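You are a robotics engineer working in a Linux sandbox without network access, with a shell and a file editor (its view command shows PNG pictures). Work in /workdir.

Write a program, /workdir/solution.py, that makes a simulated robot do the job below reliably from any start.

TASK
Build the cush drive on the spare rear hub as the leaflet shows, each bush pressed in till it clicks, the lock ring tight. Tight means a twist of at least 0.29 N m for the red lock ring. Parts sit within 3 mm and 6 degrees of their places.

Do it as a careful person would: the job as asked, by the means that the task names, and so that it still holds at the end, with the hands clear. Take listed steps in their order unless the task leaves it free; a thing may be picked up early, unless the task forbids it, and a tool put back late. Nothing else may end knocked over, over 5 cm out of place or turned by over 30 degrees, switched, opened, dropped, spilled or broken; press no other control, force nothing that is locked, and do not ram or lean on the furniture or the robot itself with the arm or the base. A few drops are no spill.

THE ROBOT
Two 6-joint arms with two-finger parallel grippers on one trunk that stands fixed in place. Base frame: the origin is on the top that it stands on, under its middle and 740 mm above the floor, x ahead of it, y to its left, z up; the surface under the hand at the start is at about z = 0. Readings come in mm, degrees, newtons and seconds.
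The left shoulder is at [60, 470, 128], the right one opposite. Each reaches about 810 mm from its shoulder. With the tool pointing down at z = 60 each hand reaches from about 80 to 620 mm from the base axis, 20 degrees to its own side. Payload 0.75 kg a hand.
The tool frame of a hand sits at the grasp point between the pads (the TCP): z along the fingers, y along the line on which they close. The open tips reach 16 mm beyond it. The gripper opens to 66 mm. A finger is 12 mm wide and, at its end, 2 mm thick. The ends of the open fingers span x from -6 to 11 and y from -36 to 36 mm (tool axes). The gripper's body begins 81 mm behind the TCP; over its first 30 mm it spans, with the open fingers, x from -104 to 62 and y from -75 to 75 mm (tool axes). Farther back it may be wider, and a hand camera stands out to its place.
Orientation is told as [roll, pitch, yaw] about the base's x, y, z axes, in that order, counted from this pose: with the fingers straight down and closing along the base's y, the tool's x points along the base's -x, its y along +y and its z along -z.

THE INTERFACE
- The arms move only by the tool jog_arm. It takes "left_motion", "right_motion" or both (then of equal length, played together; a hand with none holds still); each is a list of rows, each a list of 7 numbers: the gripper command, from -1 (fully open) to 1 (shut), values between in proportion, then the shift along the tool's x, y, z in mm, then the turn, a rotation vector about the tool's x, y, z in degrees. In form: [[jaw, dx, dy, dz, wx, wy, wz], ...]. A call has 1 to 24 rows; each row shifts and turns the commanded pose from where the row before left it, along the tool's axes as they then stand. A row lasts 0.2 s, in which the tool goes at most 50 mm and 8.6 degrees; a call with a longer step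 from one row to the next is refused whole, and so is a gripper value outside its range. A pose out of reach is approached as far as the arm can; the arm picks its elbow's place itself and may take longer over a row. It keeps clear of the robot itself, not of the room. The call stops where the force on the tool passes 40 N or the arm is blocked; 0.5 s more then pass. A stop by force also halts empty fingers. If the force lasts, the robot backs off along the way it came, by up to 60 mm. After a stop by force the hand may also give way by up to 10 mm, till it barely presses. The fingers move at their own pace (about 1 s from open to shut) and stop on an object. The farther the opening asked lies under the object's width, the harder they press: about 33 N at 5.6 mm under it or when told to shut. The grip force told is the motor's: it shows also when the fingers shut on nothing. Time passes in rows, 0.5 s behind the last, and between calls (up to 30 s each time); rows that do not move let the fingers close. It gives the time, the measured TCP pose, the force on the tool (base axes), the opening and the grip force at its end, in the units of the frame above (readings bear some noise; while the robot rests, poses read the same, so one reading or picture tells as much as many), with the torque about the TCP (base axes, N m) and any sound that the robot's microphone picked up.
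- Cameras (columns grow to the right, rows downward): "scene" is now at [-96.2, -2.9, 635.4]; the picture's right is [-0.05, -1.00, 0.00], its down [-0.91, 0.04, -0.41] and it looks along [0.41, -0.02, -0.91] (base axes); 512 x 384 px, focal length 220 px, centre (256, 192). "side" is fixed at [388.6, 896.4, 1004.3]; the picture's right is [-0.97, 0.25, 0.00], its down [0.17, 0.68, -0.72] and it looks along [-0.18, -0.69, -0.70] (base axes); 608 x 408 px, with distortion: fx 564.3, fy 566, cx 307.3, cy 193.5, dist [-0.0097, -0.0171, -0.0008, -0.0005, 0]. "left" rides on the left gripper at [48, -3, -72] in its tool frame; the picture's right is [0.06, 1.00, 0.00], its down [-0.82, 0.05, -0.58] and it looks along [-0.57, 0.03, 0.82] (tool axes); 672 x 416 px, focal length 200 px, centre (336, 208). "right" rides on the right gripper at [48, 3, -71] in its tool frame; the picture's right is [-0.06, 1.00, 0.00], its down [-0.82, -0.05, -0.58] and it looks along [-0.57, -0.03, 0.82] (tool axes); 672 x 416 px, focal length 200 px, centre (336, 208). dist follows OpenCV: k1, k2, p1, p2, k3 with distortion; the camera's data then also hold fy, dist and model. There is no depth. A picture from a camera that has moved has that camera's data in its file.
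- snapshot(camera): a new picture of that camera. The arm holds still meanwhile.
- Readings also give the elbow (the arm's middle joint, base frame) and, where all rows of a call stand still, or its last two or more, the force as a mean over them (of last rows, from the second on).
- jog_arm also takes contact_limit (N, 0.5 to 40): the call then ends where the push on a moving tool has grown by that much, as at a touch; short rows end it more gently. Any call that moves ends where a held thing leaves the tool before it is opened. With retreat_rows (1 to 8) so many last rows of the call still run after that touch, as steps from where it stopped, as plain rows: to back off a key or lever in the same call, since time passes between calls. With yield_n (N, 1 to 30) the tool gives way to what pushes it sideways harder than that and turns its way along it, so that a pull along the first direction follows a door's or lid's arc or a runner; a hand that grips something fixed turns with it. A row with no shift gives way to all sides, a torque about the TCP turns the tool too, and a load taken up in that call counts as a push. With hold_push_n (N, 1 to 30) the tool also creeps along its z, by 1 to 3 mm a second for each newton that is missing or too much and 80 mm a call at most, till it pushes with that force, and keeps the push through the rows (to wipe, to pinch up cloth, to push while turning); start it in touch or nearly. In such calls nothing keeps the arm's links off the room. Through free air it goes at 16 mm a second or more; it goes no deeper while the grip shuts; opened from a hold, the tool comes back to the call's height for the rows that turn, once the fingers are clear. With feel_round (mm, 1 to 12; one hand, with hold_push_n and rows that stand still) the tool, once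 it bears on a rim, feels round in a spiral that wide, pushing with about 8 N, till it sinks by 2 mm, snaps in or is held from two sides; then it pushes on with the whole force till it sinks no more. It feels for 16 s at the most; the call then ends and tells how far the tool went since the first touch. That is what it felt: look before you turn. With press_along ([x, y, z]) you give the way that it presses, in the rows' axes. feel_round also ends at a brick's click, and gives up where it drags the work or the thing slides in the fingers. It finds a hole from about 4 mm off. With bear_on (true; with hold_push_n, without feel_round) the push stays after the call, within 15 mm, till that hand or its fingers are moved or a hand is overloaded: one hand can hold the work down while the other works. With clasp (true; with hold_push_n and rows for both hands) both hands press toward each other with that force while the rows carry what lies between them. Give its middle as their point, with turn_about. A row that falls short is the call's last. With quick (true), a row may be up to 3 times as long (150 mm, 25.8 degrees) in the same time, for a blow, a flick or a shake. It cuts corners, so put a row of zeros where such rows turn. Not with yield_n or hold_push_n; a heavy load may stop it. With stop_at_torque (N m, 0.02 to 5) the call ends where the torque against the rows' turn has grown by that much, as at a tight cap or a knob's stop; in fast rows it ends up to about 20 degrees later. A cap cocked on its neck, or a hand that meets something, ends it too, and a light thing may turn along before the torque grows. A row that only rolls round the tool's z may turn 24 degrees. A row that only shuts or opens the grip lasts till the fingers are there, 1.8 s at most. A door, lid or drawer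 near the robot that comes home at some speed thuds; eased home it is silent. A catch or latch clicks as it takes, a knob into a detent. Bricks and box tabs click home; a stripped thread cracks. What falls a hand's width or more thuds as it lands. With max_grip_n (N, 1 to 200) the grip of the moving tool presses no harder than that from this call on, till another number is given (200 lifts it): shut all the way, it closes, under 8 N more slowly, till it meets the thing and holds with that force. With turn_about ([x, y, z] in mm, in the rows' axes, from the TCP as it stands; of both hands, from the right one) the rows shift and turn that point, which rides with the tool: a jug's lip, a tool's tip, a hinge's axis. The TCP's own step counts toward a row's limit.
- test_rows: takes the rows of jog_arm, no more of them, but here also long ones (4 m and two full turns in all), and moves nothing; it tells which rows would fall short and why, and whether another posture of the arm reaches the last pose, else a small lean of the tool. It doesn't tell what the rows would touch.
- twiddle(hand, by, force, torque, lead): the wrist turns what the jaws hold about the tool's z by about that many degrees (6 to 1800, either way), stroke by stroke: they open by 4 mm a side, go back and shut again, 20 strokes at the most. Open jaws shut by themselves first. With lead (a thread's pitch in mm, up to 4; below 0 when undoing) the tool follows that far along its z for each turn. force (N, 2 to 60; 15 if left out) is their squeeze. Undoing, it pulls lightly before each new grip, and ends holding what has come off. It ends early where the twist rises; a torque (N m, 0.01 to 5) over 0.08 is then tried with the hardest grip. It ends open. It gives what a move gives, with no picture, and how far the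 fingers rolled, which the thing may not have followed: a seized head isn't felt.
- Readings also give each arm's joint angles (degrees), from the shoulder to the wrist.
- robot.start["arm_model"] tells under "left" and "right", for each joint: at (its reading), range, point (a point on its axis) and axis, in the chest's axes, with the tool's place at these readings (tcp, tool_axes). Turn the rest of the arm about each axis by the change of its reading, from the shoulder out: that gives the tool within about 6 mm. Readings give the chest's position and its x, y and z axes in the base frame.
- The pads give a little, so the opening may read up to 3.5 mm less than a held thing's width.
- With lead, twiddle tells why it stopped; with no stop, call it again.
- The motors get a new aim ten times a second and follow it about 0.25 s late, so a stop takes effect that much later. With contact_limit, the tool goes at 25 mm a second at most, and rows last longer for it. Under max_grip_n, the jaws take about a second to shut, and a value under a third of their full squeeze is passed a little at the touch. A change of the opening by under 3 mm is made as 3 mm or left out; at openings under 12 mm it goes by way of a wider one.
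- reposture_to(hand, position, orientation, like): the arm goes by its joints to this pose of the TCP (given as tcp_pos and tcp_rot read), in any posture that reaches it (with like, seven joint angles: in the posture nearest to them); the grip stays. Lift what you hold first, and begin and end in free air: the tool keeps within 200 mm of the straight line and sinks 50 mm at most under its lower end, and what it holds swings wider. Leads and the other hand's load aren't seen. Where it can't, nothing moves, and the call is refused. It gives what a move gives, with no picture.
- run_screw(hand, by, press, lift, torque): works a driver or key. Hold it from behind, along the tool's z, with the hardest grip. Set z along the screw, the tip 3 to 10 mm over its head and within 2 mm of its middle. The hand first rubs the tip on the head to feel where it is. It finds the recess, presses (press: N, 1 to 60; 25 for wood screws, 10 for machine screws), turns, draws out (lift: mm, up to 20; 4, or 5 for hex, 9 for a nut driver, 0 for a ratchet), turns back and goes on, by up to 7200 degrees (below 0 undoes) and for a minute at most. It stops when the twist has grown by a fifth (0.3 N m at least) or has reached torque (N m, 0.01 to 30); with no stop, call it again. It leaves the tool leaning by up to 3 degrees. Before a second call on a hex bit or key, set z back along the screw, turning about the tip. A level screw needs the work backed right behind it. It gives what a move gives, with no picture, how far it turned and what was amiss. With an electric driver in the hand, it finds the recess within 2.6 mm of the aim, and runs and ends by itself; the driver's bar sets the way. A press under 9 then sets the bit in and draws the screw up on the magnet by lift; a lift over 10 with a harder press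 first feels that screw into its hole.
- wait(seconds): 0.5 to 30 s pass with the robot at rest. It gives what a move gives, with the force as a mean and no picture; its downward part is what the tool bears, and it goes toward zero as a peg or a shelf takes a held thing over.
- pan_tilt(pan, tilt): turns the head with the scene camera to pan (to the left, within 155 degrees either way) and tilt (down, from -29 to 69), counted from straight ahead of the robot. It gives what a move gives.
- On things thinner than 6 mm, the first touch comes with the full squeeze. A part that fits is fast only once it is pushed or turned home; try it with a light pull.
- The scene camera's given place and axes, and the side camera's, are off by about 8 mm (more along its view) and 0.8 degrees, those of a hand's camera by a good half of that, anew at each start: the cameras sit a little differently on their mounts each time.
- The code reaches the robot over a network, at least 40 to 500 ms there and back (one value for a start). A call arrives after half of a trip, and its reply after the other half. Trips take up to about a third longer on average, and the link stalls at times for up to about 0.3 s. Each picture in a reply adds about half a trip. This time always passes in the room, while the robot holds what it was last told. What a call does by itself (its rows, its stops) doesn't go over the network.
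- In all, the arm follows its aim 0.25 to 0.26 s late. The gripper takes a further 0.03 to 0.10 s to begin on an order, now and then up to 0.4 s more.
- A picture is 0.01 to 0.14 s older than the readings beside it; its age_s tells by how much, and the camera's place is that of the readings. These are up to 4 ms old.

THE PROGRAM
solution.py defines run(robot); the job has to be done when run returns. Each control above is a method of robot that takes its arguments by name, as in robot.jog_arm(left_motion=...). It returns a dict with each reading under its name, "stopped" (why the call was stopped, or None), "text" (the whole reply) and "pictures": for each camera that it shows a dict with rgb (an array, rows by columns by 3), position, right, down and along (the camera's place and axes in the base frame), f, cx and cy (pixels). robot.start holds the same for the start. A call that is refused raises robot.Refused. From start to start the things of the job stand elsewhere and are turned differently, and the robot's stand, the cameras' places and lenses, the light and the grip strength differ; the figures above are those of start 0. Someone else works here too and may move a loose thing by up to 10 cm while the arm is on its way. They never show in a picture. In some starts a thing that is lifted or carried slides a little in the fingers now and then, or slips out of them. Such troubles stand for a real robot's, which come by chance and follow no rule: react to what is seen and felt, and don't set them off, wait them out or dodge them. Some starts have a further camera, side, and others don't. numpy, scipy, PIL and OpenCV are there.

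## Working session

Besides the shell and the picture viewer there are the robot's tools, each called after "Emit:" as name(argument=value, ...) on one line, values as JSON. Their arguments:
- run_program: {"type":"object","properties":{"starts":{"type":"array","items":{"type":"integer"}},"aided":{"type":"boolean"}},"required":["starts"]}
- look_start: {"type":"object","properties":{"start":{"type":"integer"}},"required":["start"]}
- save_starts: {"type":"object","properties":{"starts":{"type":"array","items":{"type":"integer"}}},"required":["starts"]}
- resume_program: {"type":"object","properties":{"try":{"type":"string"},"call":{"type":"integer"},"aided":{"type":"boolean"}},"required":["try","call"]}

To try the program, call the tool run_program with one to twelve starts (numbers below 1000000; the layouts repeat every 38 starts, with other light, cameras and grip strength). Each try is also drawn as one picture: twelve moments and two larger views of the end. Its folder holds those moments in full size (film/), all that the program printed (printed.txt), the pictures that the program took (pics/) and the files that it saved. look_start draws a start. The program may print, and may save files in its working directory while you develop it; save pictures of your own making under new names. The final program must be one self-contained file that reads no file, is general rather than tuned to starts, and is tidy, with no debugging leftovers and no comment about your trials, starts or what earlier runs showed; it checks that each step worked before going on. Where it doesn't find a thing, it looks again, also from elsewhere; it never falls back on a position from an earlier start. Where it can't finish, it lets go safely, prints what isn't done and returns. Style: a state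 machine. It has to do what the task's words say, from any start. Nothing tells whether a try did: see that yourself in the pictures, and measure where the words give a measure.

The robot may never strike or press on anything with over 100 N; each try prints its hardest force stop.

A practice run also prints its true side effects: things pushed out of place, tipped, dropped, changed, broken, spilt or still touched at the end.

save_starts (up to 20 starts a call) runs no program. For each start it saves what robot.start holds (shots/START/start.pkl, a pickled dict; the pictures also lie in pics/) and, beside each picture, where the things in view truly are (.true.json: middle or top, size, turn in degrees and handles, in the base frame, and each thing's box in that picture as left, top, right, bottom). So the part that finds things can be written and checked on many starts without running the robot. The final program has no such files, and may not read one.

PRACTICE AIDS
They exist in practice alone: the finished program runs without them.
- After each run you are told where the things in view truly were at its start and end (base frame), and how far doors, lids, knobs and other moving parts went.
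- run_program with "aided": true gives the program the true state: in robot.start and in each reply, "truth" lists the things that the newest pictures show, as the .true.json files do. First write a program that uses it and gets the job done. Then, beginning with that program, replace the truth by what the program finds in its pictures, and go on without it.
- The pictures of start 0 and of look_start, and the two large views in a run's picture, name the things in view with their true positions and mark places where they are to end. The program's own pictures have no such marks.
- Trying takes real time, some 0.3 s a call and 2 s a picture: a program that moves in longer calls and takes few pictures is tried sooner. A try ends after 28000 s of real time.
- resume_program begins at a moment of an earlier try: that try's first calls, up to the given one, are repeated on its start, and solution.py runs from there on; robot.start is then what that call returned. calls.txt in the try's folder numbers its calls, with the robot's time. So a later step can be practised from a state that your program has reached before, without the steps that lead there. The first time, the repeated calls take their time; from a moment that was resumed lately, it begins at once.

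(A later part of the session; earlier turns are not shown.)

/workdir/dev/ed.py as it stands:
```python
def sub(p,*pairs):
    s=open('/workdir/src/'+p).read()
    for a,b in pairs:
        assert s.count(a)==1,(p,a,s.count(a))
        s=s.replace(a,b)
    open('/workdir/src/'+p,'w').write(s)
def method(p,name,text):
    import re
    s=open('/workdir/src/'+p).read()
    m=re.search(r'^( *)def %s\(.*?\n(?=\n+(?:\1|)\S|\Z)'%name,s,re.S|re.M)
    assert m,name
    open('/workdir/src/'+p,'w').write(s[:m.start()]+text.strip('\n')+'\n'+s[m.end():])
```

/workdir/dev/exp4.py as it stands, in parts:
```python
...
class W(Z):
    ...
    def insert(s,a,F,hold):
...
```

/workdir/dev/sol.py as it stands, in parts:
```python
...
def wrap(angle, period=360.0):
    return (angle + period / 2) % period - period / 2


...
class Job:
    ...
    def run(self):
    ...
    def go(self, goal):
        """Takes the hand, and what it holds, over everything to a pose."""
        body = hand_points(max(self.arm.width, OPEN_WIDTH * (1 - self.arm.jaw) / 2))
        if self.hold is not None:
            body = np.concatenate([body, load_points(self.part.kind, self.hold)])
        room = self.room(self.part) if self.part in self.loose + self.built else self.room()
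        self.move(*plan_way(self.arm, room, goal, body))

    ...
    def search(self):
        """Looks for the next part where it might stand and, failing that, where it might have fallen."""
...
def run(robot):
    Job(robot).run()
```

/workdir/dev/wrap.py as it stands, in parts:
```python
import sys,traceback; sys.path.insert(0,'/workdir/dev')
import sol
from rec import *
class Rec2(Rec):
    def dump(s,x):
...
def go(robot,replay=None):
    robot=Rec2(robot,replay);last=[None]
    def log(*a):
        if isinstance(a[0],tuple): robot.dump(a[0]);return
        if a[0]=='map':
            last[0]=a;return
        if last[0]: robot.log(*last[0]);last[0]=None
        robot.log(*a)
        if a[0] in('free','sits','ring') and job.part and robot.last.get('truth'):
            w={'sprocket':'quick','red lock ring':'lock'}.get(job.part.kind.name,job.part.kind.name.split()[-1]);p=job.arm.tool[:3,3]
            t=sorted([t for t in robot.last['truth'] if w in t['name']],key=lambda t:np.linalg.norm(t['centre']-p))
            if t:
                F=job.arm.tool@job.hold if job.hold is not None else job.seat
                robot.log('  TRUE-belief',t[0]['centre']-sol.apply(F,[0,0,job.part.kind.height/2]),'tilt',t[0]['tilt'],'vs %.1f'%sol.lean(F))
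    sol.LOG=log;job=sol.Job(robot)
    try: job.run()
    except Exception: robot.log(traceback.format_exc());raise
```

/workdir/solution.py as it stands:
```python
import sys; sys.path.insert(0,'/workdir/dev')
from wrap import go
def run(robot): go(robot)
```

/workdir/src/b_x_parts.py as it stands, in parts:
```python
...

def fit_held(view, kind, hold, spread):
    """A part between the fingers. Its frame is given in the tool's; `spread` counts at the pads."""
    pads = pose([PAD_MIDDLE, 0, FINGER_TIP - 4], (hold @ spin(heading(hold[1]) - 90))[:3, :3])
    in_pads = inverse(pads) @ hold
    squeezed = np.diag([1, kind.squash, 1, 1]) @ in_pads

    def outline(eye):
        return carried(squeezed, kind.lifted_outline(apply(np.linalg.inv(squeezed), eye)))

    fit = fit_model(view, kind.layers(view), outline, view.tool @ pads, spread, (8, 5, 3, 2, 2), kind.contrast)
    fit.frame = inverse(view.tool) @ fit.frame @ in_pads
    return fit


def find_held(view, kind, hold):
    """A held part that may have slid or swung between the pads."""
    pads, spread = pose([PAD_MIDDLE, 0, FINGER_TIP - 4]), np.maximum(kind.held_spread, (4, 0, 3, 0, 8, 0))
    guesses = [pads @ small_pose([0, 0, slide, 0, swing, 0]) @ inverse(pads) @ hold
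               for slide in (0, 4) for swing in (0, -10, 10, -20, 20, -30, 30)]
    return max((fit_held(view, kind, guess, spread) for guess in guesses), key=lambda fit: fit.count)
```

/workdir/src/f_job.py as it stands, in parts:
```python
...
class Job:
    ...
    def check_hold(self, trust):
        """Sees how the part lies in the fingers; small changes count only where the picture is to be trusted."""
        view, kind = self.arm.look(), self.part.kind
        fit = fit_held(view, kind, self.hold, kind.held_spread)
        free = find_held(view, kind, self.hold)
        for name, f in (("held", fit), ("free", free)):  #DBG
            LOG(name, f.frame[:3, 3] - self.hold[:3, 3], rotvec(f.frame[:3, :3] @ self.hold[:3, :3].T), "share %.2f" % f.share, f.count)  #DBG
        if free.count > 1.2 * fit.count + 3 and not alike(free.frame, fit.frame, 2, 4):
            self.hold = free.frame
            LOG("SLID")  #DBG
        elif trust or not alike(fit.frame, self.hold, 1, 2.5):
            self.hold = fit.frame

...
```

```bash
cd /workdir && cat > dev/t51.py <<'E'
import re,sys,glob,numpy as np
for f in sorted(glob.glob('/workdir/runs/%s*/log.txt'%sys.argv[1])):
    L=open(f).read().split('\n')
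    for i,l in enumerate(L):
        if '== press_in' in l:
            o=f.split('/')[3][9:]+l.split()[0]
            for m in L[i+1:i+9]:
                g=re.search(r'mv z(\S+) \[(.*?)\] \[(.*?)\] w(\S+)',m)
                if g and 'felt' not in o:
                    e=np.array(g.group(2).split(),float);o+=' z%.0f e%.1f w%s |'%(float(g.group(1)),np.hypot(*e[:2]),g.group(4))
                g=re.search(r'the (left|right): \[(.*?)\]',m)
                if g: e=np.array(g.group(2).split(','),float);o+=' %s went %.1f %.1f %s%s'%(g.group(1)[0],np.hypot(*e[:2]),e[2],'snap '*('snap' in m),'sank'*('sank' in m))
                g=re.search(r'felt \[(.*?)\] \[.*?\] (\S+)',m)
                if g: o+=' felt %.0f w%s'%(float(g.group(1).split()[2]),g.group(2))
            print(o)
E
python3 dev/t51.py 028
```

```text
10[75] z94 e0.9 w23.8 | z87 e0.5 w23.8 | z78 e0.4 w23.8 | l went 0.8 -1.3 snap sank felt -1 w26.9
10[100] z91 e0.8 w24.8 | z86 e0.8 w24.8 | z83 e0.4 w24.8 | l went 1.8 -1.3  felt -2 w26.9
10[141] z90 e0.3 w23.1 | z85 e1.2 w25.8 | z80 e0.6 w26.9 | l went 1.0 -1.6 snap sank felt -2 w26.9
10[168] z93 e0.5 w24.1 | z84 e0.4 w24.1 | z79 e0.5 w24.1 | l went 4.5 -6.4 sank felt 8 w23.5
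10[209] z90 e0.5 w23.5 | z84 e0.5 w25.8 | z80 e1.1 w26.9 | r went 1.0 0.0  felt 1 w26.9
10[264] z92 e0.4 w24.1 | z85 e0.4 w25.8 | z82 e0.1 w27.5 | r went 0.4 -0.9 snap sank felt -2 w27.5
11[92] z91 e0.5 w25.4 | z83 e0.7 w25.4 | z83 e0.2 w25.2 | l went 0.4 -1.0 snap sank felt -1 w29.0
11[125] z95 e3.0 w25.0 | z86 e1.7 w26.6 | z81 e0.4 w28.6 | l went 0.1 -14.3 sank felt 1 w28.6
11[166] z93 e1.0 w24.7 | z82 e1.2 w27.2 | z80 e0.9 w28.3 | l went 1.1 -2.0  felt 13 w27.0
11[201] z93 e0.8 w24.8 | z84 e1.6 w27.2 | z82 e0.9 w28.3 | l went 2.5 -16.1 snap sank felt -1 w28.4
11[231] z93 e1.5 w25.2 | z85 e0.5 w25.2 | z80 e0.7 w25.2 | r went 1.8 -5.6 sank felt 7 w25.2
11[270] z83 e3.2 w25.9 | z86 e2.1 w28.3 | z85 e0.8 w28.3 | r went 0.6 -16.1 snap sank felt -1 w28.1
12[81] z94 e0.4 w23.8 | z84 e0.3 w25.0 | z81 e0.3 w27.8 | l went 0.1 -0.9 snap sank felt -2 w28.2
12[108] z93 e1.0 w23.8 | z84 e0.5 w23.8 | z81 e0.2 w23.8 | l went 1.3 -1.5 snap sank felt -2 w28.0
12[139] z90 e1.4 w22.6 | z86 e0.6 w22.6 | z79 e1.7 w22.6 | r went 0.2 -0.9 snap sank felt -0 w26.7
12[169] z90 e1.2 w24.3 | z87 e0.8 w27.2 | z79 e0.2 w28.8 | l went 3.3 -11.1 sank felt 3 w28.8
12[216] z89 e1.6 w25.0 | z85 e0.7 w28.3 | z80 e0.5 w28.6 | r went 1.0 -1.9 snap sank felt -1 w28.5
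13[77] z93 e0.8 w25.0 | z84 e0.5 w25.0 | z82 e1.2 w25.0 | l went 0.1 -1.5 snap sank felt -1 w29.0
13[102] z96 e1.5 w24.8 | z84 e0.6 w24.8 | z81 e1.0 w24.8 | l went 5.0 -5.6 sank felt 9 w24.8
13[132] z92 e0.7 w25.0 | z84 e0.1 w25.0 | z81 e0.8 w25.0 | l went 1.5 -0.7  felt -1 w28.6
13[171] z95 e0.7 w24.8 | z82 e1.2 w24.8 | z79 e0.3 w24.8 | l went 0.4 -0.8 snap sank felt -1 w28.6
13[196] z94 e0.9 w25.0 | z88 e1.1 w25.0 | z78 e1.4 w25.0 | l went 5.4 -5.9 sank felt 9 w25.0
13[230] z92 e0.9 w25.0 | z80 e0.7 w25.0 | z78 e0.8 w25.0 | l went 2.0 -15.9 snap sank felt -1 w29.0
13[263] z93 e1.1 w24.3 | z83 e0.4 w25.7 | z81 e0.7 w28.1 | r went 0.5 -1.1 snap sank felt -1 w28.1
14[75] z95 e0.5 w23.4 | z84 e0.7 w23.4 | z78 e0.2 w23.4 | l went 0.3 -0.7 snap sank felt -0 w26.7
14[103] z92 e2.7 w24.9 | z85 e0.7 w24.9 | z82 e0.5 w24.9 | r went 0.4 -0.9 snap sank felt -0 w28.5
14[131] z97 e0.8 w24.3 | z84 e1.5 w25.2 | z84 e1.3 w27.3 | l went 6.0 -6.4  felt 9 w26.7
14[161] z94 e1.7 w23.4 | z82 e1.4 w24.9 | z79 e0.7 w26.7 | l went 1.0 -1.1 snap sank felt -0 w26.7
14[191] z94 e2.0 w23.4 | z84 e0.1 w23.4 | z81 e0.5 w23.4 | r went 0.3 -0.8 snap sank felt -0 w26.7
14[218] z91 e0.9 w25.2 | z86 e1.3 w26.4 | z81 e0.9 w28.5 | r went 0.5 -4.1  felt 4 w28.5
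15[75] z92 e0.9 w22.8 | z84 e0.5 w22.8 | z80 e0.8 w22.8 | l went 0.5 -0.8 snap sank felt -1 w26.8
15[102] z93 e0.3 w24.2 | z86 e0.6 w24.2 | z79 e0.1 w24.2 | l went 0.6 -1.0 snap sank felt -1 w28.4
15[127] z90 e1.3 w22.8 | z84 e0.5 w22.8 | z80 e0.7 w22.8 | l went 1.0 -1.3 snap sank felt -1 w26.8
15[157] z91 e0.1 w23.0 | z87 e0.1 w25.8 | z78 e1.7 w26.8 | r went 5.4 -4.9  felt 10 w26.8
15[188] z91 e1.3 w24.4 | z85 e1.1 w26.8 | z80 e1.2 w28.4 | r went 1.6 -17.4 snap sank felt -2 w26.8
15[216] z90 e0.7 w23.0 | z85 e0.5 w26.4 | z82 e0.7 w26.8 | l went 0.2 -14.3 sank felt 0 w26.8
2[78] z94 e0.3 w24.5 | z85 e0.1 w26.6 | z78 e0.1 w28.7 | l went 0.7 -15.6 snap sank felt -1 w28.7
2[103] z92 e1.0 w23.1 | z84 e1.0 w23.1 | z77 e1.3 w23.1 | l went 0.3 -0.1  felt -0 w26.9
2[143] z92 e1.2 w23.1 | z89 e0.8 w23.1 | z82 e0.4 w23.1 | l went 0.9 -1.2 snap sank felt -1 w26.9
2[169] z92 e1.9 w24.5 | z84 e1.1 w24.5 | z81 e0.8 w24.5 | l went 0.7 -2.2 snap sank felt -1 w29.0
2[200] z98 e2.0 w23.1 | z86 e0.8 w24.5 | z81 e0.8 w26.9 | r went 0.6 -14.8 snap sank felt -0 w26.9
4[89] z92 e0.6 w25.2 | z81 e3.0 w25.2 | z81 e0.2 w25.2 | l went 5.7 -7.7 sank felt 7 w23.6
4[127] z91 e1.2 w23.5 | z84 e2.0 w25.7 | z82 e2.3 w26.7 | l went 0.9 -2.5  felt 12 w26.7
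4[158] z92 e0.6 w25.0 | z87 e0.6 w26.5 | z83 e0.8 w28.4 | l went 0.4 -15.1 sank felt -1 w28.1
4[197] z94 e0.4 w25.0 | z88 e0.7 w25.0 | z80 e1.5 w25.0 | l went 1.4 -1.0  felt -1 w26.9
4[244] z94 e0.4 w23.5 | z86 e0.9 w23.5 | z81 e0.5 w23.5 | r went 0.9 -14.0 sank felt 0 w26.7
4[284] z92 e0.8 w24.8 | z85 e0.4 w24.8 | z81 e0.1 w24.8 | r went 3.4 -7.6 sank felt 6 w24.0
4[323] z91 e0.4 w23.6 | z84 e1.0 w26.2 | z81 e0.7 w26.7 | r went 3.1 -12.6 sank felt 2 w26.9
6[78] z95 e1.2 w23.6 | z85 e1.0 w23.6 | z81 e0.9 w23.6 | l went 1.4 -15.0 sank felt -0 w26.8
6[130] z95 e1.2 w24.8 | z84 e0.7 w24.8 | z79 e0.2 w24.8 | l went 0.9 -1.4 snap sank felt -1 w28.0
6[158] z89 e0.6 w23.6 | z86 e0.9 w23.6 | z78 e1.2 w23.6 | r went 0.6 -14.7 sank felt 0 w26.8
6[196] z93 e1.1 w24.8 | z83 e0.9 w26.4 | z81 e0.2 w28.0 | r went 1.3 -0.5  felt -1 w26.8
6[241] z93 e0.2 w25.6 | z82 e0.8 w26.4 | z79 e0.8 w28.8 | l went 3.5 -10.9 sank felt 4 w28.8
8[91] z95 e2.4 w22.9 | z86 e0.9 w22.9 | z79 e0.5 w22.9 | l went 0.3 -1.4 snap sank felt -0 w26.7
8[118] z90 e2.4 w24.1 | z86 e0.6 w24.1 | z80 e0.5 w24.1 | l went 0.8 -0.9 snap sank felt -1 w28.1
8[143] z91 e1.0 w22.9 | z83 e1.1 w22.9 | z80 e1.1 w22.9 | l went 0.9 -1.1 snap sank felt -1 w26.7
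8[168] z91 e1.7 w22.9 | z81 e0.7 w22.9 | z81 e1.1 w22.9 | l went 2.4 -0.5  felt 14 w22.9
8[198] z99 e3.0 w22.9 | z80 e0.3 w22.9 | z81 e1.0 w22.9 | l went 1.3 -3.8 sank felt 0 w26.7
8[240] z88 e0.2 w23.1 | z82 e0.8 w26.6 | z83 e1.5 w26.7 | l went 1.4 -16.6 snap sank felt -1 w26.7
```

```bash
cd /workdir/dev && export OMP_NUM_THREADS=1 && cat rec.py && python3 - <<'E'
from ed import *
sub('b_x_parts.py',
("def fit_held(view, kind, hold, spread):","def fit_held(view, kind, hold, spread, squash):"),
("np.diag([1, kind.squash, 1, 1])","np.diag([1, squash, 1, 1])"),
("""    return max((fit_held(view, kind, guess, spread) for guess in guesses), key=lambda fit: fit.count)""",
"""    fits = [fit_held(view, kind, guess, spread, squash) for guess in guesses for squash in {kind.squash, 1.0}]
    return max(fits, key=lambda fit: fit.count)"""))
sub('f_job.py',("kind.held_spread)","kind.held_spread, kind.squash)"))
E
cat t37.py; cat t36.py ds.py | head -60
```

```text
import pickle,numpy as np,time
np.set_printoptions(suppress=True,precision=2,linewidth=200)
class Rec:
    """records every call for offline study"""
    def __init__(s,robot,replay=None):
        s.old=[]
        if replay:
            C=load(replay[0]);s.old=[c for c in C[1:] if c[0]!='cal'][:replay[1]]
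        s.robot=robot;s.start=C[0][2] if replay else robot.start;s.Refused=robot.Refused;s.n=0
        s.f=open('calls.pkl','wb');s.t=open('log.txt','w');s.dump(('start',{},s.start))
    def dump(s,x): pickle.dump(x,s.f);s.f.flush()
    def log(s,*a): print('[%d]'%s.n,*a,file=s.t,flush=True)
    def __getattr__(s,name):
        def f(**kw):
            if s.n<len(s.old):
                assert s.old[s.n][0]==name,(s.n,name,s.old[s.n][0]);r=s.old[s.n][2]
            else: r=getattr(s.robot,name)(**kw)
            s.n+=1;s.dump((name,kw,r));s.last=r;return r
        return f
def load(run):
    import glob
    f=open((glob.glob(f'/workdir/runs/{run}') or sorted(glob.glob(f'/workdir/runs/{run}*')))[-1]+'/calls.pkl','rb');out=[]
    while True:
        try: out.append(pickle.load(f))
        except EOFError: return out

def notes(r):
    return ' | '.join(l for l in r['text'].split('\n') if not l.startswith(('left','right','chest','head','clock')))
from st import start
from ds import *
exec(open('/workdir/dev/t36.py').read().split('for k in STARTS')[0])
class RB: Refused=Exception
for k in range(28):
    s,T=start(k);P=parts_of(T);v=View(s['pictures']['scene']);hub,_=spot_hub(v);room=Room(hub,spot_leaflet(v,hub),[]);L=[];Survey(v,room).update(L)
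    d=diff(L,P)
    r=RB();r.start=s;j=Job(r);j.hub=hub;j.leaflet=room.leaflet;j.loose=P;j.use=lambda a:setattr(j,'arm',a);out=[]
    import sol
    sol.LOG=lambda *a:out.append('%s%s:%s'%(a[3],a[4][5:],a[5] and a[5][0][0]+str(a[5][1]))) if a[0]=='plan' else None
    t=time.time()
    while len(j.built)<10:
        j.choose();c,F=best_placing(j.arm,j.room(),j.part.kind,j.grip,j.seats);j.part.frame=F
        if not j.aside: j.loose.remove(j.part);j.built.append(j.part)
    print(k,*(d if d[1] or d[2] else ''),*out,'%.0fs'%(time.time()-t))
from ds import *
import time
def diff(L,P):
    e=[min([flat_distance(p.place,q.place) for q in L if q.kind is p.kind],default=999) for p in P]
    miss=[p.kind.name for p,d in zip(P,e) if d>20]
    false=[(q.kind.name,np.round(q.place[:2])) for q in L if min(flat_distance(p.place,q.place) for p in P if q.kind is p.kind)>20]
    return 'n%d err %.0f'%(len(L),max(d for d in e if d<=20)),miss,false
for k in STARTS:
    V,hub,C,T=data(k);P=parts_of(T);sv=V[max(V)];sv.frame=sv.frame@pose(rotation=aim_at_hub(sv,hub));room=Room(hub,spot_leaflet(sv,hub),[])
    L=[];t=time.time();Survey(sv,room).update(L);print(k,'scene',*diff(L,P),'%.1fs'%(time.time()-t),end=' ')
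    for n,v in V.items():
        if v.side!='scene':
            Survey(v,room).update(L);d=diff(L,P)
            if d[1] or d[2] or len(L)!=10: print('\n    ',n,*d,end='')
    print(' all',*diff(L,P),'%.1fs'%(time.time()-t))
from vw import *
KINDS={'bush':BUSH,'spacer':SPACER,'flange':FLANGE,'quick':SPROCKET,'lock':RING,'collar':COLLAR}
STARTS=[0,1,3,5,7,9,12,14,16,18,21,26]
def parts_of(T):
    return [Part(k,pose([*t['centre'][:2],t['foot_top_z'][0]],rot_z(t['yaw']))) for t in T for w,k in KINDS.items() if w in t['name']]
def data(k):
    import rec
    old=glob.glob
    d=f'/workdir/runs/026_start{k}'
    glob.glob=lambda p:[d] if 'runs' in p else old(p)
    try: V,hub,C=views_of('026')
    finally: glob.glob=old
    T={}
    for c in C:
        if c[0]!='cal':
            for t in c[2].get('truth') or []: T[(t['name'],tuple(t['centre']))]=t
    return V,hub,C,list(T.values())
```

```bash
cd /workdir && export OMP_NUM_THREADS=1 && cat > build.sh <<'E'
#!/bin/bash
# build.sh [dev|drop|final]: dev/sol.py always; solution.py in the given form
cd /workdir
python3 - "$1" <<'P'
import glob,sys,re
parts=[open(f).read().strip('\n') for f in sorted(glob.glob('src/*.py'))]
s='\n\n\n'.join(parts)+'\n'
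open('dev/sol.py','w').write(s)
mode=sys.argv[1]
if mode=='final':
    open('solution.py','w').write(''.join(l for l in s.splitlines(True) if not l.rstrip().endswith('#DBG')))
elif mode:
    w=open('dev/wrap.py').read().replace('import sol\n','').replace('from rec import *\n','').replace("; sys.path.insert(0,'/workdir/dev')",'').replace('sol.LOG=log',"globals()['LOG']=log").replace('sol.','')
    x=open('dev/%s.py'%mode).read() if mode!='dev' else ''
    open('solution.py','w').write(s+open('dev/rec.py').read()+w+'def run(robot): go(robot)\n'+x)
P
E
./build.sh dev; python3 -c "import solution"; cd dev; (python3 t36.py > /tmp/a.txt 2>&1 &) ; python3 t37.py | cut -c1-200; cat /tmp/a.txt
```

```text
0 4.7:l0 4.8:l0 4.8:r0 10.3:l0 5.0:r0 7.1:l0 1.2:l0 10.8:r0 9.4:r10 11.2:r0 0s
1 4.6:l0 4.9:l0 10.6:l0 14.3:l18 15.3:l10 13.0:l10 4.9:r0 10.2:r0 3.1:r0 12.4:l10 1s
2 4.7:l0 4.8:l0 9.1:l0 14.3:l10 5.2:r0 8.1:r0 5.8:l10 10.8:r0 11.6:r0 11.3:r10 0s
3 4.8:l0 4.8:l0 7.9:l0 12.3:l10 4.8:r0 11.5:l0 5.9:l10 10.6:r0 15.3:r18 6.0:r0 0s
4 n11 err 9 [] [('black collar', array([583., 275.]))] 5.3:l0 5.4:l0 4.7:r0 17.6:r18 11.5:r10 15.6:l10 10.4:l18 10.1:r0 3.0:r0 7.6:r0 1s
5 n10 err 17 ['black collar'] [('black collar', array([ 315., -395.]))] 4.7:r0 4.7:l0 4.8:l0 5.0:r0 11.1:r10 13.6:l10 9.2:l10 10.1:r0 3.3:r0 5.9:r0 0s
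6 4.6:l0 4.9:l0 4.8:r0 5.4:r0 7.3:r0 8.5:l0 5.4:l10 10.9:r0 6.9:r0 6.9:r0 0s
7 4.6:l0 4.9:l0 5.3:l0 10.8:l10 17.2:l18 7.0:l0 1.9:l0 10.8:r0 8.4:r10 11.3:r10 0s
8 n9 err 17 ['orange bush'] [] 9.3:l10 4.9:l0 5.3:l0 6.6:l0 11.3:l10 7.0:l0 0.1:l0 11.1:r0 13.0:r18 20.7:r26 1s
9 5.1:l0 4.9:l0 5.6:l0 4.9:r0 11.0:r10 8.2:l0 5.4:l10 10.8:r0 4.7:r0 6.9:r0 0s
10 n11 err 15 ['black collar'] [('black collar', array([ 296., -384.])), ('black collar', array([534., 307.]))] 4.7:l0 4.8:l0 15.0:l10 15.2:l10 5.0:r0 12.9:r10 7.4:l10 10.1:r0 19.9:r10 6.0:r0 1s
11 4.7:l0 5.2:l0 5.4:l0 4.8:r0 15.5:r10 7.0:l0 0.3:l0 10.8:r0 8.3:r10 6.0:l0 0s
12 n10 err 19 ['red lock ring'] [('red lock ring', array([ 236., -317.]))] 9.0:l0 4.9:l0 4.8:r0 5.5:l0 5.2:r0 7.1:l0 0.7:l0 10.8:r0 7.1:r0 10.6:r0 0s
13 4.7:l0 4.8:l0 5.4:l0 5.5:l0 11.1:r10 7.1:l0 0.1:l0 10.7:r0 8.4:r10 11.4:r10 1s
14 5.1:l0 5.3:r0 5.6:l0 5.0:r0 11.1:r10 7.9:r0 10.0:l18 9.7:r0 3.0:r0 5.9:r0 1s
15 4.7:l0 4.9:l0 5.4:l0 4.8:r0 5.7:l0 7.0:l0 0.1:l0 10.8:r0 8.8:r10 10.3:l0 0s
16 4.6:l0 5.0:l0 5.3:l0 6.5:l0 12.2:l0 6.9:l0 0.3:l0 10.9:r0 5.7:l0 15.4:r18 1s
17 7.9:l0 8.2:l0 12.3:r10 4.9:r0 5.8:r0 16.9:l18 11.5:l18 10.1:r0 3.2:r0 7.7:r0 1s
18 9.9:l0 10.2:l10 4.7:r0 13.4:r10 7.5:r0 18.0:l18 13.8:l26 9.9:r0 5.7:r0 6.5:r0 1s
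19 4.6:l0 5.6:l0 7.9:l0 12.5:l10 5.3:r0 11.2:l0 5.9:l10 10.6:r0 5.6:r0 6.4:r0 1s
20 4.6:l0 4.9:l0 5.4:l0 5.6:l0 8.7:l0 7.0:l0 0.3:l0 11.3:r0 4.8:l0 15.7:r18 1s
21 10.5:l10 4.8:l0 7.1:l0 6.0:l0 16.0:r10 7.3:l0 0.2:l0 10.7:r0 8.3:r10 11.4:r10 1s
22 4.7:l0 5.1:l0 5.7:l0 4.8:r0 11.9:r10 7.1:l0 1.8:l0 10.9:r0 4.8:r0 8.2:r0 0s
23 4.8:l0 4.8:l0 5.8:l0 6.1:l0 7.5:r0 7.6:l0 3.8:l0 10.2:r0 6.8:r0 12.6:r10 1s
24 n9 err 17 ['orange bush'] [] 4.6:l0 4.9:l0 5.6:l0 4.9:r0 8.5:r0 8.3:l0 4.5:l0 10.9:r0 5.5:r0 24.0:r18 0s
25 4.7:l0 4.8:l0 6.1:l0 6.5:l0 4.8:r0 7.1:r0 4.2:l0 10.2:r0 4.5:r0 22.5:r26 1s
26 n10 err 19 ['drive flange', 'orange bush', 'orange bush', 'orange bush', 'red lock ring'] [('red lock ring', array([493., 105.])), ('orange bush', array([358., 401.])), ('orange bush', array([411.,
27 4.8:l0 4.6:r0 4.8:l0 5.6:l0 10.3:r10 7.2:l0 2.1:l0 10.9:r0 9.3:r10 11.2:r10 0s
0 scene n10 err 9 [] [] 0.2s  all n10 err 7 [] [] 1.6s
1 scene n10 err 8 [] [] 0.2s  all n10 err 7 [] [] 1.7s
3 scene n10 err 5 [] [] 0.2s  all n10 err 5 [] [] 1.7s
5 scene n10 err 17 [] [] 0.2s  all n10 err 11 [] [] 1.7s
7 scene n10 err 5 [] [] 0.2s  all n10 err 5 [] [] 1.6s
9 scene n10 err 18 [] [] 0.2s 
     18 n11 err 18 [] [('orange bush', array([442., 205.]))]
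     22 n11 err 13 [] [('orange bush', array([442., 205.]))]
     26 n11 err 13 [] [('orange bush', array([442., 205.]))] all n10 err 16 [] [] 1.9s
12 scene n10 err 8 [] [] 0.2s  all n10 err 7 [] [] 1.8s
14 scene n10 err 9 [] [] 0.2s  all n10 err 7 [] [] 1.8s
16 scene n10 err 8 [] [] 0.2s  all n10 err 8 [] [] 1.9s
18 scene n10 err 9 [] [] 0.2s  all n10 err 7 [] [] 2.0s
21 scene n9 err 5 ['orange bush'] [] 0.2s 
     6 n9 err 5 ['orange bush'] []
     10 n9 err 5 ['orange bush'] []
     14 n9 err 6 ['orange bush'] []
     18 n9 err 5 ['orange bush'] []
     22 n9 err 5 ['orange bush'] []
     26 n9 err 7 ['orange bush'] []
     31 n9 err 6 ['orange bush'] []
     35 n9 err 6 ['orange bush'] []
     39 n9 err 6 ['orange bush'] []
     43 n9 err 6 ['orange bush'] []
     47 n9 err 6 ['orange bush'] []
     51 n9 err 6 ['orange bush'] [] all n9 err 6 ['orange bush'] [] 1.9s
26 scene n10 err 7 [] [] 0.2s  all n10 err 12 [] [] 1.8s
```

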